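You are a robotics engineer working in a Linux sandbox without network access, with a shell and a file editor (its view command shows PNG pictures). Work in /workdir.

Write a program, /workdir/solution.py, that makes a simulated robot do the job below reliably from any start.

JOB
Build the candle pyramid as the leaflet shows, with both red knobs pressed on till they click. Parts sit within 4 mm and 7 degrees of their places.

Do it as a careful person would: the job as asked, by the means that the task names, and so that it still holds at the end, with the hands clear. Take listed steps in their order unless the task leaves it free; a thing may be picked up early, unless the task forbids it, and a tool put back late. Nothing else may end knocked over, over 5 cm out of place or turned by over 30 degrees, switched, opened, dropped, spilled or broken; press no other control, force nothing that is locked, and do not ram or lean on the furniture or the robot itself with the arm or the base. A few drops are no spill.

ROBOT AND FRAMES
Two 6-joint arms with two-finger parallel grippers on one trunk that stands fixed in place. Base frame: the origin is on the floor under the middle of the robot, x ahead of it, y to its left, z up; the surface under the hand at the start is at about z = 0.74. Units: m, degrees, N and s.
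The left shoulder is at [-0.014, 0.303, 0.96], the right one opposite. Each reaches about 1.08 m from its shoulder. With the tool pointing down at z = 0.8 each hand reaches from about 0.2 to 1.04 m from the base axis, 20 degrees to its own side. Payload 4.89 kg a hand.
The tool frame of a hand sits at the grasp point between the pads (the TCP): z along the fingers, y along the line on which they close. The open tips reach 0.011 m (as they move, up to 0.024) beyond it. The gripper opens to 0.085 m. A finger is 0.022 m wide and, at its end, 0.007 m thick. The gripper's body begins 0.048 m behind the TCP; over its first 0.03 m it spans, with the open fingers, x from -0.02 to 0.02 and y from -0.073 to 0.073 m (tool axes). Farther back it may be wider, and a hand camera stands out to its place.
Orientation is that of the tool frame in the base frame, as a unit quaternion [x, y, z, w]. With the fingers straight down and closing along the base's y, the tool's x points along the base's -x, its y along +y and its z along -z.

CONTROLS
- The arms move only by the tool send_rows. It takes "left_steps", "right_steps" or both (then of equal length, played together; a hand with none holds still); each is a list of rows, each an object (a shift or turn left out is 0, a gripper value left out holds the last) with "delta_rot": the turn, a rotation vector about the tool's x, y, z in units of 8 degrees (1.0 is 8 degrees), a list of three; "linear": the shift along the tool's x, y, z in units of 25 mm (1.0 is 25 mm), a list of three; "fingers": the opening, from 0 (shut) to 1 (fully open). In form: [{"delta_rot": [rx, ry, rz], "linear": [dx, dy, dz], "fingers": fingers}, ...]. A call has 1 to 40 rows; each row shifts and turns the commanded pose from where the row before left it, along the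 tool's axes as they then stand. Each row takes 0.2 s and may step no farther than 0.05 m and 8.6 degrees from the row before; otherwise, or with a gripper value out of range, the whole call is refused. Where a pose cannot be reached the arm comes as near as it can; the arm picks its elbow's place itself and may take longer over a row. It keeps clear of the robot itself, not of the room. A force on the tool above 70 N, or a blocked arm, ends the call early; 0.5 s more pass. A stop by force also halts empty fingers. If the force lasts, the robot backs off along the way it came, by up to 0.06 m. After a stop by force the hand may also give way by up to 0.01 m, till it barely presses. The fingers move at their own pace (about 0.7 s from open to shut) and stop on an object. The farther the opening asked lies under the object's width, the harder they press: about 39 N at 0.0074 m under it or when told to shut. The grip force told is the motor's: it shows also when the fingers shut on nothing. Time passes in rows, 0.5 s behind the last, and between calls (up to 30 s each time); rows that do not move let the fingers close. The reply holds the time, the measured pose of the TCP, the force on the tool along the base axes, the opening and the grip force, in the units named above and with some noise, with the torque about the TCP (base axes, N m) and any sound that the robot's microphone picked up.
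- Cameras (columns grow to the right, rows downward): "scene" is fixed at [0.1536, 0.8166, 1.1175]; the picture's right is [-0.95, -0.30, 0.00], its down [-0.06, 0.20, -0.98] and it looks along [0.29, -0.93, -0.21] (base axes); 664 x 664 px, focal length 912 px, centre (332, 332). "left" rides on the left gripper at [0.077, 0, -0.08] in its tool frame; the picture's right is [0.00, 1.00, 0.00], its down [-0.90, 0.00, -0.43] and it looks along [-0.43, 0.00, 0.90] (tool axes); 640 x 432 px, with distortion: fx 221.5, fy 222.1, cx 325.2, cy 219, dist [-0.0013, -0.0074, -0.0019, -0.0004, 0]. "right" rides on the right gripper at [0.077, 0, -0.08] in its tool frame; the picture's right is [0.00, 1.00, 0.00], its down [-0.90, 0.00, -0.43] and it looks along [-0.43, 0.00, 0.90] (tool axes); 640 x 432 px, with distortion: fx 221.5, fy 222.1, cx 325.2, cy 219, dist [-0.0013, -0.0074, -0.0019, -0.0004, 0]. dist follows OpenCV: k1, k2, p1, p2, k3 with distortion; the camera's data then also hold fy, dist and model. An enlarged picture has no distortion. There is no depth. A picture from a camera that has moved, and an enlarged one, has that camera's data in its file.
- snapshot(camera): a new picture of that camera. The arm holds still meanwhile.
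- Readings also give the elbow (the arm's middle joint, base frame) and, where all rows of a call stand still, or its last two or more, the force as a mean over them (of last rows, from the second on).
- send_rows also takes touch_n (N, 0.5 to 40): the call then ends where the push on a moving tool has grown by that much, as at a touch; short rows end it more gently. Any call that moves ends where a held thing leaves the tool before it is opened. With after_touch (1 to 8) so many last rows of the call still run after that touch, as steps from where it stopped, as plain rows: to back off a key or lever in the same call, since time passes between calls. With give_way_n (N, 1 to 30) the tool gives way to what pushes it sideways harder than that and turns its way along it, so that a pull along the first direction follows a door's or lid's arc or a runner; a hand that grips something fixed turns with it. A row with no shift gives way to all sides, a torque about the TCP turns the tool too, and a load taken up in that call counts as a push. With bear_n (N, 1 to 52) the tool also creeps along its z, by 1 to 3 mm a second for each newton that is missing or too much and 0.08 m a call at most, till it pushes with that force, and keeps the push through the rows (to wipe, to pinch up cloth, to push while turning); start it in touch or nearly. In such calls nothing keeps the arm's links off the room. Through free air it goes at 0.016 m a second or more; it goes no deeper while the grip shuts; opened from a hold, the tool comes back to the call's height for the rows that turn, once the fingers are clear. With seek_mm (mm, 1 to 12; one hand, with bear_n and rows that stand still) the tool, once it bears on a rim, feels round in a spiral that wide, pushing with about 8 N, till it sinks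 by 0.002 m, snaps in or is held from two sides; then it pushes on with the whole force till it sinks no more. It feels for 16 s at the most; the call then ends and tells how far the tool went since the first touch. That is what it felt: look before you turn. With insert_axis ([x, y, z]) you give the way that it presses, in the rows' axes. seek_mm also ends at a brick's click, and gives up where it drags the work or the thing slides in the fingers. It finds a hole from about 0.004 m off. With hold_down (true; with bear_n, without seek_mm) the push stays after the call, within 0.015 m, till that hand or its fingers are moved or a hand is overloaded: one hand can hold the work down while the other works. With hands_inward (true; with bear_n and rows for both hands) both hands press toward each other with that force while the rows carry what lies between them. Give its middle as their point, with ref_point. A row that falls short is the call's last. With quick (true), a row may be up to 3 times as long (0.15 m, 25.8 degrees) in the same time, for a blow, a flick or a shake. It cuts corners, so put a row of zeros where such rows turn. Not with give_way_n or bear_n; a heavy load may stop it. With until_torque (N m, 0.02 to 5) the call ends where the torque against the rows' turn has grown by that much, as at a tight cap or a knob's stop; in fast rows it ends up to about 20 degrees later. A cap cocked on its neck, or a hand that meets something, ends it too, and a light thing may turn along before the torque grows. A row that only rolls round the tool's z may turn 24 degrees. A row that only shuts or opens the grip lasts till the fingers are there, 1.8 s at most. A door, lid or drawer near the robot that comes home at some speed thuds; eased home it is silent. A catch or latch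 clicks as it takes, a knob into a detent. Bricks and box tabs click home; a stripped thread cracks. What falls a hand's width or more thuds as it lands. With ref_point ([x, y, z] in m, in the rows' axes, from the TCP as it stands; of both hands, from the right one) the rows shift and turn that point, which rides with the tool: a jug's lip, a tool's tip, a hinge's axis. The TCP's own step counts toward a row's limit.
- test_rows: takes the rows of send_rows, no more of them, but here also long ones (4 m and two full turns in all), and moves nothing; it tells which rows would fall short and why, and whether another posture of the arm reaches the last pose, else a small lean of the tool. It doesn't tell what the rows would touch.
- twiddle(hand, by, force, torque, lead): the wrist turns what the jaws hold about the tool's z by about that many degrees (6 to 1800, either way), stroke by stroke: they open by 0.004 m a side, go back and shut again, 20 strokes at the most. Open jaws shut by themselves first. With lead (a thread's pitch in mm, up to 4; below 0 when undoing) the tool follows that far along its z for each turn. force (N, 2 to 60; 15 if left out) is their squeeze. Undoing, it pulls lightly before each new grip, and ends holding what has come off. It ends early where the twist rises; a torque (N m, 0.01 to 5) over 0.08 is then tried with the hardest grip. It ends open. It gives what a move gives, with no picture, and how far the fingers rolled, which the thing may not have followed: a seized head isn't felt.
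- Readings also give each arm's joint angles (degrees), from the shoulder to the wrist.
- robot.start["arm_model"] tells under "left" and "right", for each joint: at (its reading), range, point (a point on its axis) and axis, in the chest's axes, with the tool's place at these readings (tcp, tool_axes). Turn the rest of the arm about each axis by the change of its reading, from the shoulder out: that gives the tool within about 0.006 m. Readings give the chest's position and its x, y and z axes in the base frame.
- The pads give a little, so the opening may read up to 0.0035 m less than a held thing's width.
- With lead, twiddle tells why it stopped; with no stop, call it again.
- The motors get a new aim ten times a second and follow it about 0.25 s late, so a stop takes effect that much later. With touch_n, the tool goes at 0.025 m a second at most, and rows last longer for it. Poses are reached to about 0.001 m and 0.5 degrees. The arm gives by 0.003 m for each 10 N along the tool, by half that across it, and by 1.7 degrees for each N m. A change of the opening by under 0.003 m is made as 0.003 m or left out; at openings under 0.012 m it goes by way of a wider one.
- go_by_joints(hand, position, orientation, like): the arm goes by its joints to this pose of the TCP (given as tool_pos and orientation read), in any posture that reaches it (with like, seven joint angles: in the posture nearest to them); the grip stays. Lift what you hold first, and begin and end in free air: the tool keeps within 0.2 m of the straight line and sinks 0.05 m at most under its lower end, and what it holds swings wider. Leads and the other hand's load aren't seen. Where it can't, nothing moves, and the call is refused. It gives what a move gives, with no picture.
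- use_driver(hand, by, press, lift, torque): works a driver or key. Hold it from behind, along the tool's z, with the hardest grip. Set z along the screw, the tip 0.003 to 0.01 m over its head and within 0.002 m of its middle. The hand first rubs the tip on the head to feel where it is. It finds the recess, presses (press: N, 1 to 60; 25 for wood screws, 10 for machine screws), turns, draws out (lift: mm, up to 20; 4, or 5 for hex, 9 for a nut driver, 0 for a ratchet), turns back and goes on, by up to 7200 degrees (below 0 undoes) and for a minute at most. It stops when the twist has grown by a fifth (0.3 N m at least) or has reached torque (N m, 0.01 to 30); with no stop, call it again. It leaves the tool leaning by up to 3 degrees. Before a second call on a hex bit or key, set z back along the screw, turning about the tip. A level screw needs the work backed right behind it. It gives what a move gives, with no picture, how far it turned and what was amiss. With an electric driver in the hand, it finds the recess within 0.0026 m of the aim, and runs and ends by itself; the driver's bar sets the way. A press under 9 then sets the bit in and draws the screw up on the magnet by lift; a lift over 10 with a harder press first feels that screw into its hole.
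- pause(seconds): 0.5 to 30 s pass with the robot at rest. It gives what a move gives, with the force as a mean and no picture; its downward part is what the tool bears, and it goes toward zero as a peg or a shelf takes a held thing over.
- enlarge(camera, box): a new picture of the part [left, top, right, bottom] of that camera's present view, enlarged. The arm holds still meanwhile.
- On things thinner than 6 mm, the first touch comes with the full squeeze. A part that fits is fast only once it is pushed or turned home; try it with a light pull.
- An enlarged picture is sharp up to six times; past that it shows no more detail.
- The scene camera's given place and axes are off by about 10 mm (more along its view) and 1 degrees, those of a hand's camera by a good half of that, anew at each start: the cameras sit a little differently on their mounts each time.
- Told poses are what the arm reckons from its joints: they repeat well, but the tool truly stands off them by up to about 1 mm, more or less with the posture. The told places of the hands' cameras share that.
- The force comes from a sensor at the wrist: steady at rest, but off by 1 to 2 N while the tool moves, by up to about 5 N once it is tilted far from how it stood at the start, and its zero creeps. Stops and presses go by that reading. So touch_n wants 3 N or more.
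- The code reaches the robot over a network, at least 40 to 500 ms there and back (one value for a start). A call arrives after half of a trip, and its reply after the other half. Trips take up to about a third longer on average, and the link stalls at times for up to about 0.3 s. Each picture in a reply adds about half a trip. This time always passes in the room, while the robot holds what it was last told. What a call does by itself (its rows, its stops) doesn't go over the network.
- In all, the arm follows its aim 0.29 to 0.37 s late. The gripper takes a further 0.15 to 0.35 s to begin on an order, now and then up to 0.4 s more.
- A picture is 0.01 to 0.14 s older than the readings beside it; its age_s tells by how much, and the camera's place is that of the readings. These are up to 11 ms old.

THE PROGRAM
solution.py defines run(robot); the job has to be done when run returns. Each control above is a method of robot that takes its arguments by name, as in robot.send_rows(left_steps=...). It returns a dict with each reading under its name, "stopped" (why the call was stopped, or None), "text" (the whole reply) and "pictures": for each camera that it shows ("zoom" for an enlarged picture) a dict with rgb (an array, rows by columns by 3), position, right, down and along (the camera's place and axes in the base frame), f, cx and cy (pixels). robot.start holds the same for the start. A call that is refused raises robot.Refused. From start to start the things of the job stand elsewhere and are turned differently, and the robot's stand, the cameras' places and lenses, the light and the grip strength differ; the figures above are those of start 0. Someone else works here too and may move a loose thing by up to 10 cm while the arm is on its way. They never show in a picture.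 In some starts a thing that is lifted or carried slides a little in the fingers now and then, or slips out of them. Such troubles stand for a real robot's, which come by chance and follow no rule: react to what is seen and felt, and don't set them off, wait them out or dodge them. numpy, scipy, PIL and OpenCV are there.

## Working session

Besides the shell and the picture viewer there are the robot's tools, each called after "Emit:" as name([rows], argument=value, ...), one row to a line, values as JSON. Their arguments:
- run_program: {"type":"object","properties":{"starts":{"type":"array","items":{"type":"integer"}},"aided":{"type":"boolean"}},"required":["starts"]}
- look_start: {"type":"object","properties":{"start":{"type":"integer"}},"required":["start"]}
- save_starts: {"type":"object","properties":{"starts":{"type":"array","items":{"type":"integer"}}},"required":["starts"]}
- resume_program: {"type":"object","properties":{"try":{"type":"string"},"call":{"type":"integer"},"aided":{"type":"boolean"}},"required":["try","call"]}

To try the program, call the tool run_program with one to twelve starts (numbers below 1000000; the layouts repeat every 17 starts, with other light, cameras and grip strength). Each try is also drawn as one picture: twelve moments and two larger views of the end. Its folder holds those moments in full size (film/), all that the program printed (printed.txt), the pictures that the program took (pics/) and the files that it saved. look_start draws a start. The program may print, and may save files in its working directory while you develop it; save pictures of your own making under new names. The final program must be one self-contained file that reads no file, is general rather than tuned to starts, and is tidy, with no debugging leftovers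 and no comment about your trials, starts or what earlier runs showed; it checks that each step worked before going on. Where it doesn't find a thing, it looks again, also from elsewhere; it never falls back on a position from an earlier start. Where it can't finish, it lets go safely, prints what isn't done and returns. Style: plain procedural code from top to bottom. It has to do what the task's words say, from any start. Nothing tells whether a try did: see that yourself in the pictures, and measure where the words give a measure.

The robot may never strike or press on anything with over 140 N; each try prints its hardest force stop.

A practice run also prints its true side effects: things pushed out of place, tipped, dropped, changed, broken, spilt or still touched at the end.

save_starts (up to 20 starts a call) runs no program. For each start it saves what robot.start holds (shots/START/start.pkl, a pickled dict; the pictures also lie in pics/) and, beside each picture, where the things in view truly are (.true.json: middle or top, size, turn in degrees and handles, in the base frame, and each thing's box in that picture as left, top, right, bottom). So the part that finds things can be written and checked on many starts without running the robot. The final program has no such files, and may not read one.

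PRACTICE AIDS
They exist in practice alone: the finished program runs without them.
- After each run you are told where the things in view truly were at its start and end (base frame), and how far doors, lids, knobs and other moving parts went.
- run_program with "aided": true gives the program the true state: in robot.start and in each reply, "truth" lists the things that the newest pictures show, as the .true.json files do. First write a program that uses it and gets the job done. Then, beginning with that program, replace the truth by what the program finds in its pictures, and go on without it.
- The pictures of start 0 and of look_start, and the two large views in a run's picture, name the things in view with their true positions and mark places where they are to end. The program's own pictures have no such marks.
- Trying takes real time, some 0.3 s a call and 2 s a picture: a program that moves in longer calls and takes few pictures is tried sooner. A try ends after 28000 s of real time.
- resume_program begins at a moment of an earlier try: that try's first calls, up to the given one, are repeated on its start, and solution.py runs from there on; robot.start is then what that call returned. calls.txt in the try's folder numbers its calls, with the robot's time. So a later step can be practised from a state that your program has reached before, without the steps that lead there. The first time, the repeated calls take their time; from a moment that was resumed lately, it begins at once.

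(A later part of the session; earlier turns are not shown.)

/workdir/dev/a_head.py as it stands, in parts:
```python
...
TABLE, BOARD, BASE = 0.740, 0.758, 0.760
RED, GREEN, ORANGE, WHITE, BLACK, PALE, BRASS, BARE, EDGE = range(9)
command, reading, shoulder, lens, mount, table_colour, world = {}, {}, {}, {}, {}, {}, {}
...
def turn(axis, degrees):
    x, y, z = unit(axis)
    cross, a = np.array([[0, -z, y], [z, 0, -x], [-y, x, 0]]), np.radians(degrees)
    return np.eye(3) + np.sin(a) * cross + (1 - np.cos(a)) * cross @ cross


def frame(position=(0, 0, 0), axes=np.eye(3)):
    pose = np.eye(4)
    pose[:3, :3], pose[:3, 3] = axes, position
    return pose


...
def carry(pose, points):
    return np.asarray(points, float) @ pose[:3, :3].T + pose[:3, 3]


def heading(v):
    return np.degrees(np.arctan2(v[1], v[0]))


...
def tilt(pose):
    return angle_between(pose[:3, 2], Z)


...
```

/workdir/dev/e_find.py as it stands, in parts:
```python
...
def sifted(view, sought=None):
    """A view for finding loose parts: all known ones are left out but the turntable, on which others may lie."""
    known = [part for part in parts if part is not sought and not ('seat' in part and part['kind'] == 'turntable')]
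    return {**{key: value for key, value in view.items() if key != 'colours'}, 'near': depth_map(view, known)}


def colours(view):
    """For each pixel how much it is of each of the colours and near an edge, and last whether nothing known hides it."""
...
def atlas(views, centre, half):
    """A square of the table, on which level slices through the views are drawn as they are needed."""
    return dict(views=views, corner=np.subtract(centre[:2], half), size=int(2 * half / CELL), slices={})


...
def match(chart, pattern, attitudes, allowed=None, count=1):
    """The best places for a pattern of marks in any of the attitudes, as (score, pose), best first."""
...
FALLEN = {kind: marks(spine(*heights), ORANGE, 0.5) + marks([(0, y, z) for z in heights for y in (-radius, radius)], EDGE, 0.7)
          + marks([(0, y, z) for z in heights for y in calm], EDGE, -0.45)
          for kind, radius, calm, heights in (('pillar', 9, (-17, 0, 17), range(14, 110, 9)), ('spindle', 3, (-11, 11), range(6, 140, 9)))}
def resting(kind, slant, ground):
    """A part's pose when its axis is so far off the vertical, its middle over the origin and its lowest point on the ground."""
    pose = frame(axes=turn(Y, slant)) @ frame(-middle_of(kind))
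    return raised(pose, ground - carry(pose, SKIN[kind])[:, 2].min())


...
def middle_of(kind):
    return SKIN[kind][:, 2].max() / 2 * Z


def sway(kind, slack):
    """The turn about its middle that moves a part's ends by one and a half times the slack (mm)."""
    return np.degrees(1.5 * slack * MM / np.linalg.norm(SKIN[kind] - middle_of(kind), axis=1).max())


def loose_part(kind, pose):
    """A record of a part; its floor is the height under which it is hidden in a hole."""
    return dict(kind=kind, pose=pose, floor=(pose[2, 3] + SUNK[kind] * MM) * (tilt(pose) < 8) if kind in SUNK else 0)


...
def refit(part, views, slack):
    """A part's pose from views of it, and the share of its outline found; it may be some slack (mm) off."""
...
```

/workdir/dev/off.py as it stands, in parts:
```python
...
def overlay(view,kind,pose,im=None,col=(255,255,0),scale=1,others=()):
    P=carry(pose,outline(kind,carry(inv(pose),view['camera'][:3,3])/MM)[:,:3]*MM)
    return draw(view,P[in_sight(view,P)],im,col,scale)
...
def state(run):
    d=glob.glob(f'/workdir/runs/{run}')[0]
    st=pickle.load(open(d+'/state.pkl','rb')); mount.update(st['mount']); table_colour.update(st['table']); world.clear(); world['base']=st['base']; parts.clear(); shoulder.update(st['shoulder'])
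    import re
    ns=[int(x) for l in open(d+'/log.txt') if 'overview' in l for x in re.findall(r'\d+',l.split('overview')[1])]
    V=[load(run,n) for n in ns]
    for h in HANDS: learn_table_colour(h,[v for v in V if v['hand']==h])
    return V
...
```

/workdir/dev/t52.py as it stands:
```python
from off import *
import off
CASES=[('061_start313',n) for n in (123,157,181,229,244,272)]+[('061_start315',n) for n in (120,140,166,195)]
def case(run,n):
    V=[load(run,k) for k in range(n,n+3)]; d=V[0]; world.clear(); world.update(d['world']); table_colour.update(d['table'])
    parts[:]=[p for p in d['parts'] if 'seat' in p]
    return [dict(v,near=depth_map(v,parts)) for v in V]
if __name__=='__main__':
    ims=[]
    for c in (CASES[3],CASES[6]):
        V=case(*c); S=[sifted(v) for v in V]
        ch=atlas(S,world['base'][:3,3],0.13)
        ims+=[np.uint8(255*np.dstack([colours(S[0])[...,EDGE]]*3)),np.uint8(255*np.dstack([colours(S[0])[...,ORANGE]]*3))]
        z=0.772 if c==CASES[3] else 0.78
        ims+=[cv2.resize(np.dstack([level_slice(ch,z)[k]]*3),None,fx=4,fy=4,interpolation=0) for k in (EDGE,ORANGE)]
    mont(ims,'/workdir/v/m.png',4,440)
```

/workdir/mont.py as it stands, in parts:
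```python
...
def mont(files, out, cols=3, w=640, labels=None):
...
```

```bash
cd /workdir/dev && cat > t53.py <<'E'
from t52 import *
V=case('063_start334',106)
S=[sifted(v) for v in V]
ch=atlas(S,world['base'][:3,3],0.17)
mid=np.array([0.688,0.044,0.770])
res=[]
for sl in (80,85,90,95):
  for a in range(0,360,6):
    p=frame(mid,turn(Z,a)@turn(Y,sl))@frame(-middle_of('spindle'))
    res.append((sl,a,p))
best=[]
for sl in (70,77,84,90):
    g=[frame(axes=turn(Z,a))@resting('spindle',sl,TABLE+h) for h in np.arange(0.002,0.06,0.008) for a in range(0,360,3)]
    r=match(ch,FALLEN['spindle'],g,count=3)
    print(sl,[(round(s,2),carry(p,middle_of('spindle')).round(3),round(heading(p[:3,2]))) for s,p in r])
    best+=r
t=time.time()
f=[(refit(loose_part('spindle',p),V,3),a,sl) for sl,a,p in res if sl==85]
f.sort(key=lambda r:-r[0][1])
for (p,s),a,sl in f[:5]: print(s,a,carry(p,middle_of('spindle')),tilt(p),heading(p[:3,2]))
print(time.time()-t, min(15, int(2 * sway('spindle', 4))))
p=f[0][0][0]
ims=[overlay(v,'spindle',p) for v in V]+[np.uint8(255*np.dstack([colours(s)[...,EDGE]]*3)) for s in S]
mont(ims,'/workdir/v/m.png',3,600)
E
python3 t53.py
```

```text
70 [(0.66, array([0.721, 0.11 , 0.769]), -159), (0.65, array([0.754, 0.008, 0.769]), 27), (0.64, array([0.709, 0.145, 0.769]), -168)]
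77 [(0.7, array([0.714, 0.105, 0.769]), -156), (0.67, array([0.779, 0.018, 0.769]), -162), (0.66, array([0.749, 0.005, 0.769]), 27)]
84 [(0.71, array([0.714, 0.1  , 0.761]), -147), (0.66, array([0.734, 0.115, 0.761]), -147), (0.65, array([0.796, 0.013, 0.769]), -126)]
90 [(0.69, array([0.711, 0.098, 0.762]), -147), (0.68, array([0.729, 0.11 , 0.762]), -147), (0.65, array([0.759, 0.008, 0.778]), -153)]
0.9101756565946183 300 [0.6882 0.0437 0.7706] 83.56109785397109 -51.691336704640904
0.9101680503410546 306 [0.6882 0.0437 0.7706] 83.56279113330272 -51.69136308034891
0.9098610092963856 132 [0.6882 0.0437 0.7706] 96.43870249825208 128.31046890141653
0.9098571209792504 312 [0.6882 0.0437 0.7706] 83.55914722582408 -51.689529539631764
0.9071871705461868 318 [0.6882 0.0437 0.7706] 83.56061055091025 -51.68787074483193
22.698703289031982 9
```

View /workdir/v/m.png

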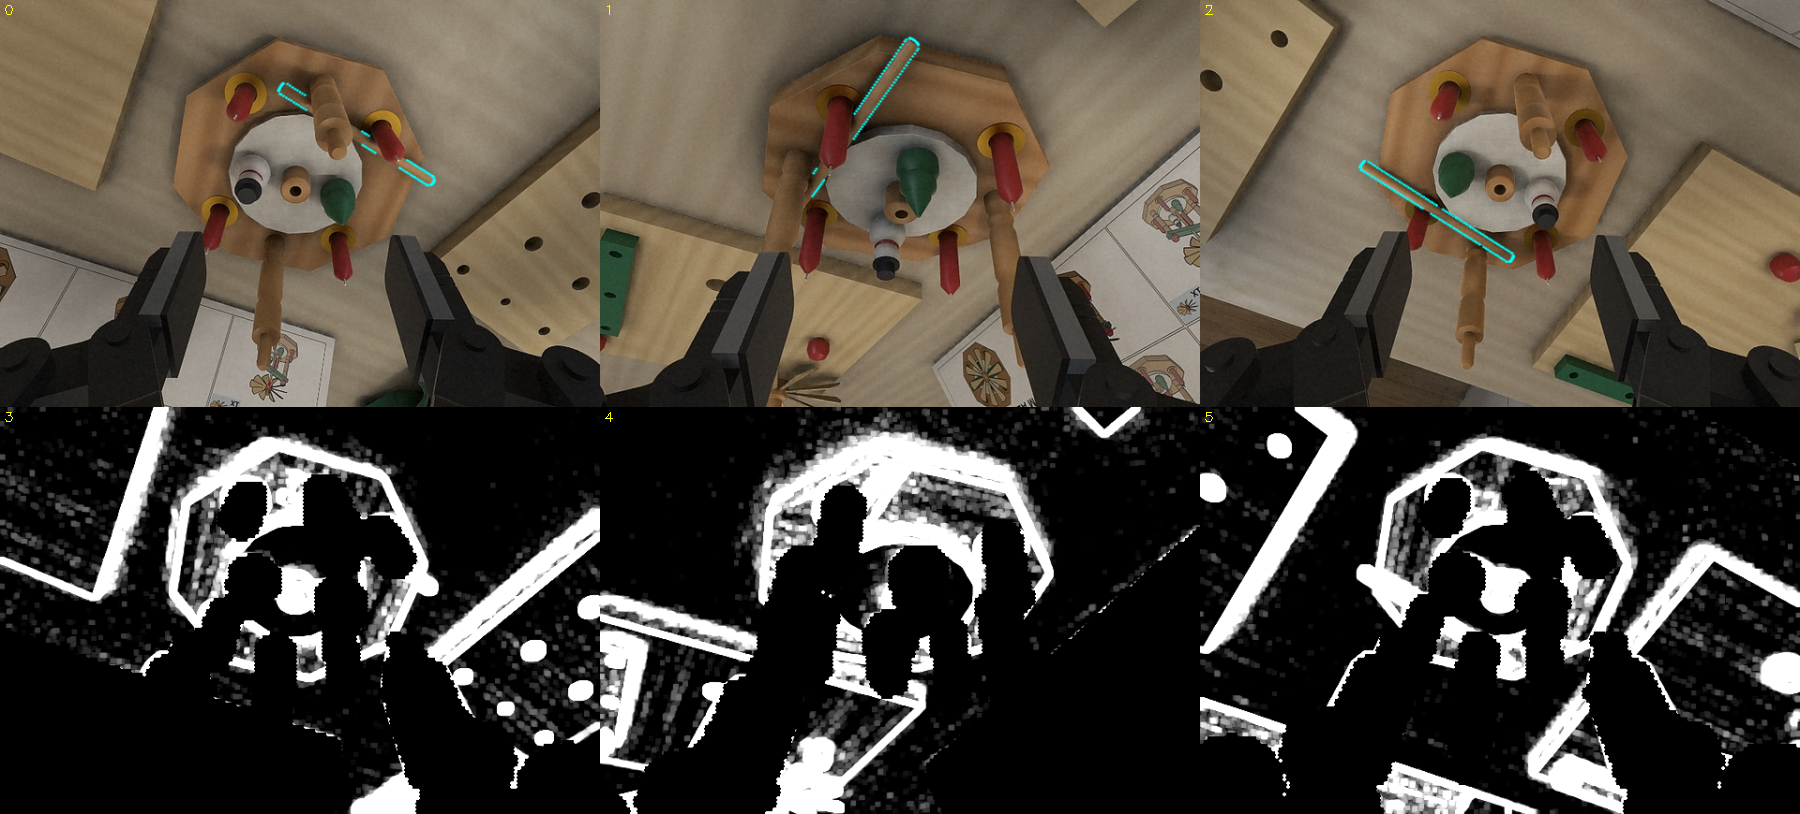

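```bash
cd /workdir/runs && for d in 0[2-6]*; do f=$d/log.txt; [ -f $f ] || continue; if grep -q "PLAN" $f; then continue; fi; grep -H "slipped out" $f | cut -c1-120 | while read l; do b=$(grep -E "find base" $f | tail -1 | grep -o "\[[ 0-9.e-]*\] " | tail -1); echo "$l base $b"; done; grep -H "  lost" $f | cut -c1-170; done 2>/dev/null | sed 's/\/log.txt//' | head -70; cat ../dev/b_shapes.py | sed -n 1,110p
```

```text
021_start5:[204|149] TROUBLE the tree slipped out of the fingers base [0.63 0.21 0.76] 
021_start5:[204|149]    lost stopped in row 4 (left hand): the held thing left the tool; the commanded pose is now the measured one 0.0 [0.64 0.17 0.88] ['heard: 
027_start4:[673|401] TROUBLE the pillar slipped out of the fingers base [ 0.51 -0.36  0.76] 
027_start4:[673|401]    lost stopped in row 8 (right hand): the held thing left the tool; the commanded pose is now the measured one 0.0 [ 0.68 -0.34  0.81] []
036_start215:[609|357] TROUBLE the snowman slipped out of the fingers base [0.75 0.06 0.76] 
036_start215:[609|357]    lost stopped in row 4 (right hand): the held thing left the tool; the commanded pose is now the measured one 0.0 [ 0.68 -0.11  1.03] ['h
050_start307:[805|552] TROUBLE the tree slipped out of the fingers base [0.64 0.07 0.76] 
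050_start307:[805|552]    lost stopped in row 16 (left hand): the held thing left the tool; the commanded pose is now the measured one 0.0 [0.71 0.09 0.79] []
050_start308:[1102|680] TROUBLE the knob slipped out of the fingers base [0.73 0.02 0.76] 
050_start308:[1102|680]    lost stopped in row 7 (right hand): the held thing left the tool; the commanded pose is now the measured one 0.0 [ 0.82 -0.08  0.87] []
050_start311:[190|103] TROUBLE the turntable slipped out of the fingers base [0.63 0.21 0.76] 
050_start311:[190|103]    lost stopped in row 5 (left hand): the held thing left the tool; the commanded pose is now the measured one 0.0 [0.63 0.21 0.78] []
053_start307:[532|355] TROUBLE the tree slipped out of the fingers base [0.64 0.07 0.76] 
053_start307:[532|355]    lost stopped in row 3 (right hand): the held thing left the tool; the commanded pose is now the measured one 0.0 [0.66 0.09 0.77] []
054_start307:[183|135] TROUBLE the tree slipped out of the fingers base [0.64 0.07 0.76] 
054_start307:[183|135]    lost stopped in row 7 (left hand): the held thing left the tool; the commanded pose is now the measured one 0.0 [0.67 0.09 0.79] []
062_start317:[658|501] TROUBLE the pillar slipped out of the fingers base [0.75 0.06 0.76] 
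062_start317:[819|606] TROUBLE the spindle slipped out of the fingers base [0.75 0.06 0.76] 
062_start317:[658|501]    lost stopped in row 8 (right hand): the held thing left the tool; the commanded pose is now the measured one 0.0 [0.57 0.3  0.8 ] []
062_start317:[819|606]    lost stopped in row 7 (left hand): the held thing left the tool; the commanded pose is now the measured one 0.0 [0.6  0.25 0.8 ] []
062_start325:[157|95] TROUBLE the turntable slipped out of the fingers base [0.73 0.02 0.76] 
062_start325:[157|95]    lost stopped in row 5 (right hand): the held thing left the tool; the commanded pose is now the measured one 0.0 [0.8  0.08 0.87] []

# ---------------------------------------------------------------- shapes

def circle(x, y, z, radius, n=32):
    """Points and tangents of a level circle."""
    a = np.arange(n) * 2 * np.pi / n
    ring = np.column_stack([np.cos(a), np.sin(a), 0 * a])
    return np.hstack([[x, y, z] + radius * ring, ring[:, [1, 0, 2]] * [-1, 1, 0]])


def lines(corners, n=10, closed=True):
    """Points and tangents along the lines from corner to corner."""
    corners, t = np.asarray(corners, float), (np.arange(n)[:, None] + 0.5) / n
    ends = zip(corners if closed else corners[:-1], np.roll(corners, -1, 0))
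    return np.vstack([np.hstack([a + (b - a) * t, np.tile(unit(b - a), (n, 1))]) for a, b in ends])


def rectangle(half_x, half_y, z):
    return [(half_x, half_y, z), (-half_x, half_y, z), (-half_x, -half_y, z), (half_x, -half_y, z)]


def regular(n, radius, z, first=0.0):
    return [radius * toward(first + 360 * k / n) + z * Z for k in range(n)]


def grid(*ranges, step=2.0):
    axes = [np.linspace(a, b, int(np.ceil((b - a) / step)) + 1) for a, b in ranges]
    return np.stack(np.meshgrid(*axes), -1).reshape(-1, len(axes))


def box_skin(half_x, half_y, low, high, step=2.0):
    points = grid((-half_x, half_x), (-half_y, half_y), (low, high), step=step)
    return points[(abs(points[:, 0]) == half_x) | (abs(points[:, 1]) == half_y) | np.isin(points[:, 2], (low, high))]


def turned_skin(profile, step=2.0):
    corners = np.array([(0, profile[0][1]), *profile, (0, profile[-1][1])], float)
    rings = [np.linspace(a, b, int(np.linalg.norm(b - a) / step) + 2)[1:] for a, b in zip(corners, corners[1:])]
    return np.vstack([circle(0, 0, z, r, int(2 * np.pi * r / step) + 1)[:, :3] for r, z in np.vstack(rings)])


def turned_outline(profile, eye, creases=()):
    """Points and tangents of the outline that a turned shape shows to the eye, and of the creases at these heights."""
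    profile = np.array([(0, profile[0][1]), *profile, (0, profile[-1][1])], float)
    along = unit(np.diff(profile, axis=0))
    normals, bearing, far = along[:, ::-1] * [1, -1], np.arctan2(eye[1], eye[0]), np.hypot(eye[0], eye[1])
    spacing = max(1.0, (profile[-1, 1] - profile[0, 1]) / 70)
    curves = []
    for i, (nr, nz) in enumerate(normals):
        (r, z), end = profile[i], profile[i + 1]
        grazing = (nr * r - nz * (eye[2] - z)) / max(nr * far, 1e-9)
        n = int(np.linalg.norm(end - profile[i]) / spacing)
        if abs(grazing) < 1 and n:
            line = profile[i] + (end - profile[i]) * (np.arange(n)[:, None] + 0.5) / n
            for a in bearing + np.arccos(grazing) * np.array([1, -1]):
                plane = np.array([[np.cos(a), np.sin(a), 0], Z])
                curves.append(np.hstack([line @ plane, np.tile(along[i] @ plane, (n, 1))]))
        if i:
            ring = circle(0, 0, z, r, int(np.clip(6 * r / spacing, 32, 64)))
            below, above = ((ring[:, :2] @ eye[:2] / r - r) * m[0] + (eye[2] - z) * m[1] > 0 for m in normals[i - 1:i + 1])
            bulges = normals[i - 1] @ along[i] < 0
            curves.append(ring[(below != above) & bulges | (below | above) & (z in creases)])
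    return unhidden(np.vstack(curves), profile, eye)


def unhidden(curves, profile, eye):
    """Those points of the curves that the turned shape does not hide from the eye."""
    profile = np.array(profile, float)
    ray = curves[:, None, :3] + unit(eye - curves[:, :3])[:, None] * np.geomspace(0.7, 120, 40)[:, None]
    radius = np.interp(ray[..., 2], profile[:, 1] + 1e-4 * np.arange(len(profile)), profile[:, 0], left=0, right=0)
    return curves[~(np.hypot(ray[..., 0], ray[..., 1]) < radius - 0.1).any(1)]


def facing(curves, eye):
    """Tells where the outer side of an anticlockwise level curve faces the eye."""
    return (np.cross(curves[:, 3:], Z) * (eye - curves[:, :3])).sum(1) > 0


CUPS = [(51, 51), (-51, 51), (-51, -51), (51, -51)]
POSTS = [(70, 0), (-70, 0)]
NICHES = [(0, 33), (0, -33)]
PEG = [(3, 0), (4, 1.3), (4, 7)]
PROFILE = {
    'tree': PEG + [(9, 7), (9, 12), (13, 12), (13, 21), (8, 28), (11, 28), (11, 33), (5, 41), (7.5, 41), (1, 55)],
    'snowman': PEG + [(9, 7), (10, 10), (12.5, 14), (12.5, 22), (10.5, 26.3), (7.5, 29), (8.5, 30.5), (7.3, 32),
                      (8.5, 34.5), (9, 37.7), (8.1, 40.8), (6.2, 43.6), (9, 43.6), (9, 45.5), (6, 45.5), (6, 53)],
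    'candle': [(5.8, 0), (7, 2.2), (7, 57), (2, 63), (0.65, 63), (0.65, 69)],
    'pillar': [(3.7, 0), (4.85, 1.8), (4.85, 10), (9, 10), (9, 21), (7.5, 25.6), (9, 31.5), (7.5, 37.5), (9, 43), (9, 75),
               (7.5, 80), (9, 85), (9, 110), (4, 110), (4, 130), (2.7, 132)],
    'spindle': [(3, 0), (4, 1.5), (4, 138.5), (3, 140)],
    'turntable': [(8.6, 0), (10, 2), (10, 11), (50.5, 11), (50.5, 19), (11, 19), (11, 38), (10, 39)],
    'knob': [(8, 0), (11.3, 4.6), (12, 12.6), (9, 18.8), (3, 21)],
    'wheel': [(14, 0), (14, 20), (9, 22), (9, 38.7), (7.7, 40)]}
CREASES = {'tree': (12,), 'snowman': (29, 32), 'knob': (0, 18.8)}
VANE = [(15, -3.4, 11.1), (78.2, -13.2, 4.9), (82.1, -0.3, 13.1), (78.3, 13.2, 19.9), (15, 3.4, 13.1)]
PLATE = {'small board': (85, 115), 'large board': (135, 140)}
LEAFLET = np.array([(0, 210, 2), (0, -210, 2), (155, -210, 282), (155, 210, 282)])


def outline(kind, eye):
    """Points (mm) and tangents of the edges that a thing shows to an eye at this place in its frame."""
    if kind == 'base':
        rings = [(x, y, 1.4, 14.9, 7.6) for x, y in CUPS] + [(0, 0, 2.2, 21.9, 10.7)]
        outer, inner = (np.vstack([circle(*ring[:3], ring[k]) for ring in rings]) for k in (3, 4))
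        return np.vstack([outer[~facing(outer, eye)], inner[facing(inner, eye)], lines(regular(8, 99.55, 0, 22.5), 14),
                          *[circle(x, y, 0, 5.15) for x, y in POSTS]])
    if kind in PLATE:
        return lines(rectangle(*PLATE[kind], 0), 40)
    if kind == 'leaflet':
        return lines(LEAFLET, 40)
```

```bash
cd /workdir/dev && grep -n -E "review \[|stray|DROP" ../runs/061_start31[35]/log.txt ../runs/063_start3{34,36,42,38,39,41}/log.txt | cut -c9-140; sed -n 110,175p b_shapes.py
```

```text
061_start313/log.txt:74:[259|158] DROP ('snowman', 0) [-39.73 -17.28 120.37]
061_start313/log.txt:80:[308|195] review [44, 45, 46] 0.97 [ 0.   -0.14 -0.09]
061_start313/log.txt:106:[308|195]   stray snowman 0.62 [0.73 0.21 0.75] 90.28
061_start313/log.txt:158:[636|400] DROP ('candle', 1) [-70.15  15.96  60.64]
061_start313/log.txt:164:[688|440] review [83, 84, 85] 0.94 [-0.3   0.18 -1.63]
061_start313/log.txt:226:[948|617] DROP ('pillar', 0) [119.54 -41.04  19.72]
061_start313/log.txt:239:[1062|693] review [123, 124, 125] 0.94 [ 0.09 -0.16 -0.53]
061_start313/log.txt:265:[1062|693]   stray pillar 0.32 [ 0.65 -0.05  0.74] 49.47
061_start313/log.txt:321:[1331|865] review [157, 158, 159] 0.89 [-0.15 -0.48 -0.6 ]
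061_start313/log.txt:347:[1331|865]   stray pillar 0.49 [ 0.75 -0.07  0.81] 63.04
061_start313/log.txt:385:[1589|1024] review [181, 182, 183] 0.85 [-0.15 -0.36 -0.  ]
061_start313/log.txt:423:[1614|1048]   stray tree 0.86 [0.69 0.12 0.77] 21.62
061_start313/log.txt:485:[1978|1279] review [229, 230, 231] 0.92 [-0.28 -0.48 -1.3 ]
061_start313/log.txt:513:[1978|1279]   stray pillar 0.32 [0.64 0.25 0.74] 91.05
061_start313/log.txt:526:[2072|1329] review [244, 245, 246] 0.92 [-0.09  0.1   0.07]
061_start313/log.txt:554:[2072|1329]   stray pillar 0.27 [0.69 0.19 0.86] 153.58
061_start313/log.txt:567:[2165|1377] review [258, 259, 260] 0.91 [ 0.17  0.19 -0.15]
061_start313/log.txt:594:[2165|1377]   stray pillar 0.35 [0.55 0.16 0.74] 90.56
061_start313/log.txt:607:[2259|1424] review [272, 273, 274] 0.92 [-0.24 -0.06  0.11]
061_start313/log.txt:634:[2259|1424]   stray pillar 0.33 [0.64 0.25 0.74] 90.88
061_start313/log.txt:647:[2354|1472] review [286, 287, 288] 0.92 [ 0.   -0.05 -0.12]
061_start313/log.txt:673:[2354|1472]   stray pillar 0.28 [0.69 0.19 0.87] 153.72
061_start315/log.txt:78:[279|185] DROP ('tree', 0) [ -40.52 -164.1    21.66]
061_start315/log.txt:84:[329|221] review [50, 51, 52] 0.97 [ 0.39 -0.12 -0.95]
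061_start315/log.txt:161:[664|461] DROP ('candle', 3) [102.5  -12.71  21.3 ]
061_start315/log.txt:167:[727|503] review [94, 95, 96] 0.97 [-0.18  0.01 -0.2 ]
061_start315/log.txt:221:[913|624] DROP ('pillar', 1) [-35.86  19.09  20.3 ]
061_start315/log.txt:227:[969|662] review [120, 121, 122] 0.92 [-0.19  0.12 -0.05]
061_start315/log.txt:260:[980|674]   stray pillar 0.37 [0.71 0.09 0.79] 96.85
061_start315/log.txt:277:[1069|714]    astray [35.62 97.71 14.83] stopped in row 1 (right hand): the held thing left the tool; the c
061_start315/log.txt:283:[1120|752] review [140, 141, 142] 0.92 [-0.02 -0.09  0.03]
061_start315/log.txt:309:[1120|752]   stray pillar 0.36 [0.7  0.09 0.8 ] 105.94
061_start315/log.txt:345:[1341|889] review [166, 167, 168] 0.91 [ 0.01 -0.04  0.3 ]
061_start315/log.txt:373:[1341|889]   stray pillar 0.35 [0.68 0.06 0.87] 150.92
061_start315/log.txt:386:[1434|937] review [180, 181, 182] 0.92 [ 0.09 -0.05 -0.22]
061_start315/log.txt:413:[1434|937]   stray pillar 0.35 [ 0.63 -0.02  0.77] 82.1
061_start315/log.txt:426:[1526|988] review [195, 196, 197] 0.91 [-0.07  0.2   0.05]
061_start315/log.txt:446:[1526|988]   stray knob 0 [0.68 0.02 0.76] 0.03
061_start315/log.txt:455:[1526|988]   stray pillar 0.48 [0.65 0.01 0.78] 82.14
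061_start315/log.txt:480:[1750|1069] review [215, 216, 217] 0.85 [ 0.04 -0.05 -0.76]
061_start315/log.txt:539:[1856|1158]   stray pillar 0.3 [0.63 0.08 0.79] 41.63
061_start315/log.txt:545:[1856|1158]   stray tree 0.79 [0.71 0.06 0.78] 106.48
061_start315/log.txt:557:[1952|1210] review [251, 252, 253] 0.86 [ 1.68 -1.28 -0.07]
061_start315/log.txt:582:[1952|1210]   stray pillar 0.63 [0.74 0.19 0.75] 49.95
061_start315/log.txt:591:[1952|1210]   stray snowman 0.19 [0.69 0.07 0.8 ] 175.67
061_start315/log.txt:600:[2043|1258] review [265, 266, 267] 0.88 [ 0.18 -0.03 -0.02]
061_start315/log.txt:626:[2043|1258]   stray pillar 0.67 [0.73 0.19 0.74] 48.51
061_start315/log.txt:634:[2043|1258]   stray snowman 0.21 [0.68 0.02 0.8 ] 39.04
061_start315/log.txt:643:[2136|1306] review [279, 280, 281] 0.84 [-0.08  0.07  0.05]
061_start315/log.txt:668:[2136|1306]   stray pillar 0.63 [0.73 0.19 0.74] 48.46
061_start315/log.txt:676:[2136|1306]   stray snowman 0.31 [0.72 0.04 0.77] 117.66
061_start315/log.txt:685:[2230|1356] review [294, 295, 296] 0.88 [ 0.17 -0.06 -0.27]
061_start315/log.txt:711:[2230|1356]   stray pillar 0.62 [0.73 0.19 0.74] 48.82
061_start315/log.txt:719:[2230|1356]   stray snowman 0.17 [0.68 0.02 0.8 ] 51.54
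063_start334/log.txt:160:[783|563] review [94, 95, 96] 0.96 [ 0.52  0.03 -0.36]
063_start334/log.txt:175:[812|581] DROP ('spindle', 0) [50.1  38.39 91.56]
063_start334/log.txt:181:[866|621] review [106, 107, 108] 0.95 [ 0.14 -0.3   0.06]
063_start334/log.txt:208:[866|621]   stray spindle 0.53 [0.82 0.11 0.82] 22.69
063_start334/log.txt:215:[910|630] review [109, 110, 111] 0.95 [ 0.04  0.16 -0.05]
063_start334/log.txt:235:[1012|687] review [123, 124, 125] 0.94 [-0.04  0.    0.05]
063_start334/log.txt:262:[1012|687]   stray spindle 0.51 [0.83 0.08 0.78] 23.08
063_start334/log.txt:269:[1055|696] review [126, 127, 128] 0.93 [-0.03  0.03 -0.14]
063_start334/log.txt:289:[1152|752] review [140, 141, 142] 0.95 [0.06 0.04 0.13]
063_start334/log.txt:316:[1152|752]   stray spindle 0.5 [0.82 0.1  0.82] 21.39
063_start334/log.txt:323:[1196|761] review [143, 144, 145] 0.94 [-0.18 -0.03 -0.17]
063_start334/log.txt:343:[1319|819] review [158, 159, 160] 0.93 [ 0.27 -0.08  0.22]
063_start334/log.txt:370:[1319|819]   stray spindle 0.5 [0.82 0.09 0.8 ] 24.49
063_start334/log.txt:377:[1362|828] review [161, 162, 163] 0.94 [-0.24  0.13 -0.06]
063_start334/log.txt:397:[1476|885] review [175, 176, 177] 0.95 [0.12 0.06 0.02]
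063_start334/log.txt:424:[1476|885]   stray spindle 0.52 [0.83 0.08 0.75] 54.15
063_start334/log.txt:431:[1519|894] review [178, 179, 180] 0.93 [ 0.05 -0.03  0.13]
063_start336/log.txt:158:[729|532] review [93, 94, 95] 0.95 [-0.02 -0.2   0.42]
063_start336/log.txt:187:[812|588] DROP ('beam', 0) [  0.05 -39.1  172.2 ]
063_start336/log.txt:193:[857|623] review [111, 112, 113] 0.96 [ 0.35 -0.01 -0.04]
063_start336/log.txt:231:[868|635]   stray tree 0.7 [ 0.46 -0.31  0.79] 100.78
063_start336/log.txt:270:[1122|753] review [140, 141, 142] 0.95 [ 0.37 -0.43  0.1 ]
063_start336/log.txt:328:[1189|805]   stray snowman 0.34 [ 0.48 -0.35  0.77] 0.3
063_start336/log.txt:337:[1280|850] review [168, 169, 170] 0.95 [ 0.86 -0.47 -0.13]
063_start336/log.txt:380:[1313|872]   stray snowman 0.35 [ 0.53 -0.35  0.76] 27.52
063_start336/log.txt:393:[1403|921] review [186, 187, 188] 0.94 [-0.01  0.2   0.18]
063_start336/log.txt:413:[1403|921]   stray knob 0 [ 0.48 -0.33  0.76] 0.03
063_start336/log.txt:428:[1403|921]   stray snowman 0.31 [ 0.53 -0.34  0.76] 28.86
063_start336/log.txt:464:[1657|1072] review [215, 216, 217] 0.89 [-0.49  0.29 -0.16]
063_start336/log.txt:498:[1657|1072]   stray snowman 0.79 [ 0.54 -0.32  0.78] 100.12
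063_start336/log.txt:568:[2087|1323] review [263, 264, 265] 0.97 [ 0.28 -0.01  0.95]
063_start336/log.txt:620:[2198|1395] DROP ('knob', 1) [-70.86   1.8  141.44]
063_start336/log.txt:626:[2247|1430] review [285, 286, 287] 0.94 [0.22 0.13 0.08]
063_start336/log.txt:650:[2247|1430]   stray knob 0 [ 0.48 -0.32  0.76] 0.04
063_start336/log.txt:665:[2305|1464] review [295, 296, 297] 0.89 [ 0.08 -0.25  0.19]
063_start336/log.txt:689:[2305|1464]   stray knob 0 [ 0.48 -0.32  0.76] 0.03
063_start336/log.txt:704:[2366|1496] review [304, 305, 306] 0.96 [-0.21  0.12  0.09]
063_start336/log.txt:728:[2366|1496]   stray knob 0 [ 0.48 -0.32  0.76] 0.05
063_start336/log.txt:744:[2436|1527] review [313, 314, 315] 0.93 [-0.02  0.16  0.17]
063_start336/log.txt:768:[2436|1527]   stray knob 0 [ 0.48 -0.32  0.76] 0.05
063_start336/log.txt:783:[2492|1558] review [322, 323, 324] 0.94 [-0.04 -0.06 -0.13]
063_start336/log.txt:807:[2492|1558]   stray knob 0 [ 0.48 -0.32  0.76] 0.06
063_start342/log.txt:54:[164|100] DROP ('turntable', 0) [-0.64 -1.9  21.31]
063_start342/log.txt:100:[304|188] DROP ('snowman', 0) [-0.23 33.3  30.5 ]
063_start342/log.txt:185:[814|551] DROP ('pillar', 1) [-77.56  63.84  19.81]
063_start342/log.txt:191:[877|593] review [108, 109, 110] 0.97 [ 0.24  0.07 -0.04]
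063_start342/log.txt:232:[990|649] review [118, 119, 120] 0.96 [ 0.2 -0.2  0.1]
063_start342/log.txt:288:[1238|826] DROP ('knob', 1) [-43.51 -58.82 181.55]
063_start342/log.txt:294:[1289|863] review [158, 159, 160] 0.93 [ 0.    0.05 -0.06]
063_start342/log.txt:318:[1289|863]   stray knob 0 [0.73 0.02 0.76] 0.05
063_start342/log.txt:333:[1363|900] review [169, 170, 171] 0.92 [ 0.11  0.07 -0.04]
063_start342/log.txt:357:[1363|900]   stray knob 0 [0.73 0.02 0.76] 0.04
063_start342/log.txt:372:[1440|935] review [179, 180, 181] 0.92 [-0.1   0.06  0.21]
063_start342/log.txt:396:[1440|935]   stray knob 0 [0.73 0.02 0.76] 0.04
063_start342/log.txt:412:[1519|969] review [189, 190, 191] 0.92 [ 0.14  0.1  -0.08]
063_start342/log.txt:436:[1519|969]   stray knob 0 [0.73 0.02 0.76] 0.05
063_start342/log.txt:451:[1597|1006] review [200, 201, 202] 0.92 [-0.11 -0.13  0.08]
063_start342/log.txt:475:[1597|1006]   stray knob 0 [0.73 0.02 0.76] 0.05
063_start338/log.txt:161:[714|465] review [88, 89, 90] 0.95 [-0.78 -0.26 -0.92]
063_start338/log.txt:199:[862|550] review [103, 104, 105] 0.96 [-0.91 -0.23 -0.9 ]
063_start338/log.txt:229:[875|562]   stray tree 0.63 [0.6  0.07 0.77] 25.93
063_start338/log.txt:256:[1193|657] review [128, 129, 130] 0.94 [-0.74 -0.25 -1.18]
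063_start338/log.txt:289:[1205|669]   stray snowman 0.87 [0.7  0.1  0.79] 100.25
063_start338/log.txt:302:[1384|723] review [146, 147, 148] 0.74 [-0.94 -0.25 -0.95]
063_start338/log.txt:313:[1461|768] review [158, 159, 160] 0.74 [-0.16  0.01 -0.04]
063_start338/log.txt:324:[1537|813] review [170, 171, 172] 0.74 [ 0.02 -0.09 -0.12]
063_start338/log.txt:335:[1614|859] review [182, 183, 184] 0.73 [-0.02  0.08  0.15]
063_start338/log.txt:373:[1658|889]   stray snowman 0.83 [0.74 0.05 0.79] 99.09
063_start338/log.txt:398:[1996|982] review [209, 210, 211] 0.93 [-1.02 -0.28 -0.9 ]
063_start338/log.txt:430:[2009|994]   stray snowman 0.86 [0.63 0.02 0.79] 99.6
063_start339/log.txt:122:[561|374] DROP ('candle', 2) [-50.92 -50.64  20.57]
063_start339/log.txt:131:[620|414] review [78, 79, 80] 0.96 [ 0.26 -0.22  0.23]
063_start339/log.txt:180:[810|529] review [100, 101, 102] 0.97 [-0.27 -0.14 -0.39]
063_start341/log.txt:80:[282|184] DROP ('tree', 0) [  0.04 -33.13  30.67]
063_start341/log.txt:90:[347|229] review [53, 54, 55] 0.93 [ 0.11 -0.01 -0.08]
063_start341/log.txt:129:[391|264]   stray tree 0.7 [0.62 0.04 0.79] 100.27
063_start341/log.txt:209:[939|592] DROP ('candle', 3) [24.93  7.75 61.05]
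063_start341/log.txt:215:[991|628] review [122, 123, 124] 0.98 [ 0.11  0.41 -0.17]
063_start341/log.txt:234:[991|628]   stray knob 0.33 [0.67 0.06 0.81] 89.89
063_start341/log.txt:253:[1101|679] review [137, 138, 139] 0.99 [-0.15  0.02  0.02]
063_start341/log.txt:270:[1101|679]   stray candle 0.73 [0.66 0.05 0.77] 0.89
063_start341/log.txt:317:[1358|841] review [161, 162, 163] 0.95 [-0.01 -0.4  -0.16]
063_start341/log.txt:333:[1395|861] DROP ('spindle', 0) [-24.77 -58.63  51.45]
063_start341/log.txt:339:[1454|900] review [174, 175, 176] 0.95 [-0.09  0.02 -0.12]
063_start341/log.txt:370:[1499|909] review [177, 178, 179] 0.95 [-0.09 -0.04 -0.1 ]
063_start341/log.txt:398:[1643|988] review [196, 197, 198] 0.91 [ 0.1   0.08 -0.02]
063_start341/log.txt:429:[1687|997] review [199, 200, 201] 0.92 [0.07 0.1  0.32]
063_start341/log.txt:473:[1897|1117] DROP ('knob', 0) [ 69.81  -0.37 142.62]
063_start341/log.txt:479:[1950|1157] review [234, 235, 236] 0.96 [ 0.06 -0.13 -0.3 ]
063_start341/log.txt:502:[1950|1157]   stray knob 0.41 [0.73 0.06 0.79] 80.11
        return lines(LEAFLET, 40)
    if kind == 'beam':
        top, low = lines(rectangle(85, 12, 12), 24), lines(rectangle(85, 12, 0), 24)
        return np.vstack([top[~facing(top, eye)], low[facing(low, eye)], *[circle(x, 0, 12, 4.8) for x in (-70, 0, 70)]])
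    if kind == 'turntable':
        hub = PROFILE[kind][5:]
        top, low = (lines(regular(16, 51, z, 11.25), 5) for z in (19, 11))
        disc = np.vstack([top[~facing(top, eye)], low[facing(low, eye)], *[circle(x, y, 19, 4.4) for x, y in NICHES]])
        return np.vstack([turned_outline(hub, eye, (19,)), circle(0, 0, 39, 4.5), unhidden(disc, hub, eye)])
    curves = turned_outline(PROFILE[kind], eye, CREASES.get(kind, ()))
    if kind == 'knob' and eye[2] < -0.2 * np.linalg.norm(eye):
        return np.vstack([curves, circle(0, 0, 0, 4.3, 48)])
    if kind == 'wheel':
        vanes = np.vstack([lines(np.array(VANE) @ turn(Z, 36 * k).T, 4, closed=False) for k in range(10)])
        return np.vstack([curves[curves[:, 2] > 15], unhidden(vanes, PROFILE[kind], eye)])
    return curves


def make_skin(kind):
    """Points (m) all over a thing's surface."""
    if kind == 'base':
        points = grid((-92, 92), (-92, 92), (1, 1), step=2.5)
        rim = [lines(regular(8, 99.55, z, 22.5), 32)[:, :3] for z in (0, -4, -8, -12, -16)]
        return np.vstack([points[abs(points[:, :2]).sum(1) < 130], *rim]) * MM
    if kind in PLATE:
        points = box_skin(*PLATE[kind], -18, 0, 2.5)
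        return points[points[:, 2] > -18] * MM
    if kind == 'leaflet':
        return (LEAFLET[1] + grid((0, 1), (0, 1), step=0.015) @ (LEAFLET[[0, 2]] - LEAFLET[1])) * MM
    if kind == 'beam':
        return box_skin(85, 12, 0, 12) * MM
    points = turned_skin(PROFILE[kind])
    if kind == 'wheel':
        vane = np.vstack([np.linspace(VANE[0], VANE[1], 20) * (1 - t) + np.linspace(VANE[4], VANE[3], 20) * t
                          for t in np.linspace(0, 1, 7)] + [VANE])
        points = np.vstack([points] + [vane @ turn(Z, 36 * k).T for k in range(10)])
    return points * MM


SKIN = {kind: make_skin(kind) for kind in [*PROFILE, *PLATE, 'beam', 'base', 'leaflet']}
CAMERA = frame([0.077, 0, -0.0796], np.column_stack([Y, unit([-0.9028, 0, -0.43]), unit([-0.43, 0, 0.9028])]))
BULK = MM * np.array([(0, 0, 0, 30), (0, 45, -50, 20), (0, -45, -50, 20), (0, 0, -100, 45), (0, 0, -170, 42),
                      (82, 0, -102, 25), (-44, 0, -105, 25)])


def finger_reach(width):
    """How far the finger tips stand beyond the TCP at this opening."""
    return np.interp(width, [0.008, 0.026, 0.038, 0.060, 0.085], [0.024, 0.0232, 0.022, 0.018, 0.011])


@functools.lru_cache(maxsize=64)
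def hand_balls(width):
    """The gripper as balls (x, y, z, radius) in the tool frame."""
    half, tip = width / 2 / MM, finger_reach(width) / MM
    finger = [(x, half + y, tip - 0.5, 0.5) for x in (-10.5, 0, 10.5) for y in (0.5, 6.5)]
    finger += [(x, half + 3.5, tip - z, 3.5) for x in (-7.5, -2.5, 2.5, 7.5) for z in (3.5, 8, 13, 20, 27, 34)]
    finger += [(x, half + 9.5, tip - z, 4) for x in (-4, 4) for z in (10.5, 17, 24, 31, 38)]
    for x, t in itertools.product((-10, 10), np.linspace(0, 1, 5)):
        finger += [(x, half + 8 + t * (6 - half), tip - 45 - t * (tip + 36), 8),
                   (x, half + 23 + t * (37 - 0.8 * half), tip - 53 - t * (35 + 0.3 * half), 9)]
    finger += [(x, y, -z, 15) for x in (-4, 4) for y, z in ((9, 63), (28, 82), (12, 88))]
    finger += [(x, y, -53.5, 6) for x in (-15, 15) for y in (0, 8, 16)]
    body = [(0, 0, -z, 40) for z in (128, 150, 175, 200)] + [(*(24 * toward(a))[:2], -116, 15) for a in range(0, 360, 45)]
    body += [(82, 0, -102, 21), (52, 0, -116, 12), (-44, 0, -96, 21), (-44, 0, -114, 21)]
    return np.vstack([finger, np.multiply(finger, [1, -1, 1, 1]), body]) * MM
```

```bash
cd /workdir/runs && for s in 338 339 341; do echo == $s; ls -la --time-style=full-iso 063_start$s/log.txt 063_start$s/v001.png | awk '{print $7,$9}'; ls 063_start$s | grep -v -E "^(v|state)" | tr '\n' ' '; tail -3 063_start$s/log.txt | cut -c1-200; done; ls -la --time-style=full-iso 063_start33[46]/log.txt 063_start342/log.txt | awk '{print $7,$9}'; tail -qn1 063_start33[46]/log.txt 063_start342/log.txt; sed -n 170,260p 063_start338/log.txt | grep -v -E "found|last|review [a-z]" | cut -c1-250
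```

```text
== 338
06:15:13.116514992 063_start338/log.txt
03:43:45.324131684 063_start338/v001.png
log.txt pics printed.txt solution.py [2125|1020]   again candle [220, 221] share 0.87 moved [26.99 30.01 -0.22] tilt 8.49
[2125|1020] candle (51, 51, -11) right None 
[2125|1020] nudge candle left [0.6  0.01 0.79] [ 0.  0. -1.] [-36.77 -30.85   0.  ]
== 339
04:34:34.564260296 063_start339/log.txt
03:43:56.740132166 063_start339/v001.png
log.txt pics printed.txt solution.py [899|577]   inspect candle [114, 115] share 0.68 moved [-0.99  0.11 -0.21] at [0.58 0.02 0.75] tilt 0.33
[899|577] candle (-51, -51, -11) left None 
[899|577] nudge candle left [0.6  0.05 0.79] [-0.37 -0.21 -0.91] [-23.26 -63.9    0.  ]
== 341
04:34:00.156258845 063_start341/log.txt
03:43:45.512131692 063_start341/v001.png
log.txt pics printed.txt solution.py [2048|1210]    grip 246 0.27 0.36
[2048|1210]    grip 246 0.36 0.36
[2048|1211]   grip 247 share 0.41 shift [-1.52  0.21  1.37] foot [-1.93 -2.18  2.02] turn [ 0.57 47.71 -0.1 ]
04:29:28.348247380 063_start334/log.txt
04:50:53.109602950 063_start336/log.txt
04:21:10.632226387 063_start342/log.txt
[1589|920] real 2745.15
[2513|1560] real 4018.48
[1630|1009] real 2247.55
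[714|465] candle (-51, 51, -11) left ('slant', 0, 'wide', 14, 'firm', np.float64(11.0), 'cost', np.float64(0.01)) 
[741|471]   inspect candle [91, 92] share 0.82 moved [-3.89  1.2   0.7 ] at [0.7  0.06 0.75] tilt 5.27
[741|471] candle (-51, 51, -11) left ('slant', 0, 'wide', 14, 'firm', np.float64(11.0), 'cost', np.float64(0.02)) 
[750|476]   shut 13.5 [-1.   0.7  0.6] [-0.19  0.09  0.29]
[758|485]   base [93, 94] share 0.02 moved [ 1.12  0.53 -0.07] 0.07 0.02
[758|485] TROUBLE the base is not where it was
[763|489]    grip 95 0.39 0.58
[763|489]    grip 95 0.58 0.53
[763|489]   grip 95 share 0.58 shift [-0.09 -0.16  2.9 ] foot [0.96 0.96 2.87] turn [ 0.35  1.57 -0.  ]
[794|508]   twist [ 1.06 -0.16  1.6 ] 12:0 11:-1 11:0 9:0 8:2 8:4 7:4 6:7 5:6 4:7 3:7 2:9 2:8 2:13 2:13 2:18 [np.int64(12), np.int64(-12)]
[831|530] overview right [96, 97, 98, 99]
[849|541] overview left [100, 101, 102]
[849|541]   find base 0.75 0.82 [0.63 0.05 0.76] -123.33
[862|550] review [103, 104, 105] 0.96 [-0.91 -0.23 -0.9 ]
[870|556]   inspect tree [106, 107] share 0.27 moved [ 5.67 -4.88  1.55] at [0.61 0.06 0.77] tilt 8.7
[875|562]    near 0.83 [(0.76, 26), (0.68, 26), (0.44, 32), (0.37, 35), (0.23, 115)]
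[875|562]   again tree [108, 109] share 0.76 moved [-3.23 -0.37  3.11] tilt 26.12
[875|562]   seated tree True 9.76 0.31 26.15 False
[875|562]    holes 0 18
[875|562] small board 0.69 0.92
[875|562] large board 0.56 0.85
[875|562]    near 0.68 [(0.69, 20), (0.67, 23), (0.67, 22), (0.67, 20), (0.46, 152)]
[875|562]    near 0.76 [(0.63, 26), (0.6, 27), (0.58, 27), (0.58, 26), (0.31, 48)]
[875|562]   stray tree 0.63 [0.6  0.07 0.77] 25.93
[875|562] candle (-51, 51, -11) left None 
[909|568]   inspect candle [110, 111] share 0.89 moved [-0.84  3.72  0.45] at [0.7  0.07 0.75] tilt 5.91
[909|568] candle (-51, 51, -11) left None 
[909|568] nudge candle left [0.71 0.03 0.79] [-0.37  0.21 -0.91] [  0. 108.   0.]
[955|573]   nudged [  0. 108.   0.] [ 0.  -0.2  1.8]
[958|574] candle (-51, 51, -11) left None 
[982|581]   inspect candle [112, 113] share 0.16 moved [-8.59 -7.17 -0.6 ] at [0.69 0.16 0.75] tilt 6.71
[986|587]    near 0.91 [(0.92, 7), (0.89, 7), (0.88, 173), (0.88, 173), (0.84, 7)]
[986|587]   again candle [114, 115] share 0.92 moved [-13.02 -46.42   0.17] tilt 7.01
[986|587] candle (-51, 51, -11) left None 
[986|587] nudge candle left [0.68 0.1  0.79] [ 0.  0. -1.] [16.42 45.11  0.  ]
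[1029|592]   nudged [13.33 35.18  0.91] [-1.   0.8  0.9]
[1031|593] candle (-51, 51, -11) left None 
[1052|600]   inspect candle [116, 117] share 0.86 moved [-2.51  6.01  0.52] at [0.7  0.15 0.75] tilt 6.6
[1052|600] candle (-51, 51, -11) left None 
[1052|600] nudge candle right [0.66 0.17 0.77] [ 0.37 -0.21 -0.91] [ 32.91 -19.     0.  ]
[1091|608]   nudged [ 27.55 -17.52  12.3 ] [-2.3  2.3  1.9]
[1094|609] candle (-51, 51, -11) left None 
[1120|617]   inspect candle [118, 119] share 0.81 moved [-6.05  7.4   0.21] at [0.71 0.15 0.75] tilt 3.79
[1120|617] candle (-51, 51, -11) left None 
[1120|617] TROUBLE the candle cannot be got at
[1162|634] overview right [120, 121, 122, 123]
[1180|648] overview left [124, 125, 126, 127]
[1180|648]   find base 0.67 0.78 [0.66 0.1  0.76] -93.34
[1193|657] review [128, 129, 130] 0.94 [-0.74 -0.25 -1.18]
[1200|663]   inspect snowman [131, 132] share 0.05 moved [ 0.    3.97 -0.06] at [0.69 0.1  0.76] tilt 0.48
[1205|669]    near 0.67 [(0.63, 101), (0.23, 111), (0.22, 71), (0.21, 90), (0.18, 135)]
[1205|669]   again snowman [133, 134] share 0.63 moved [11.82  3.37 23.73] tilt 101.03
```

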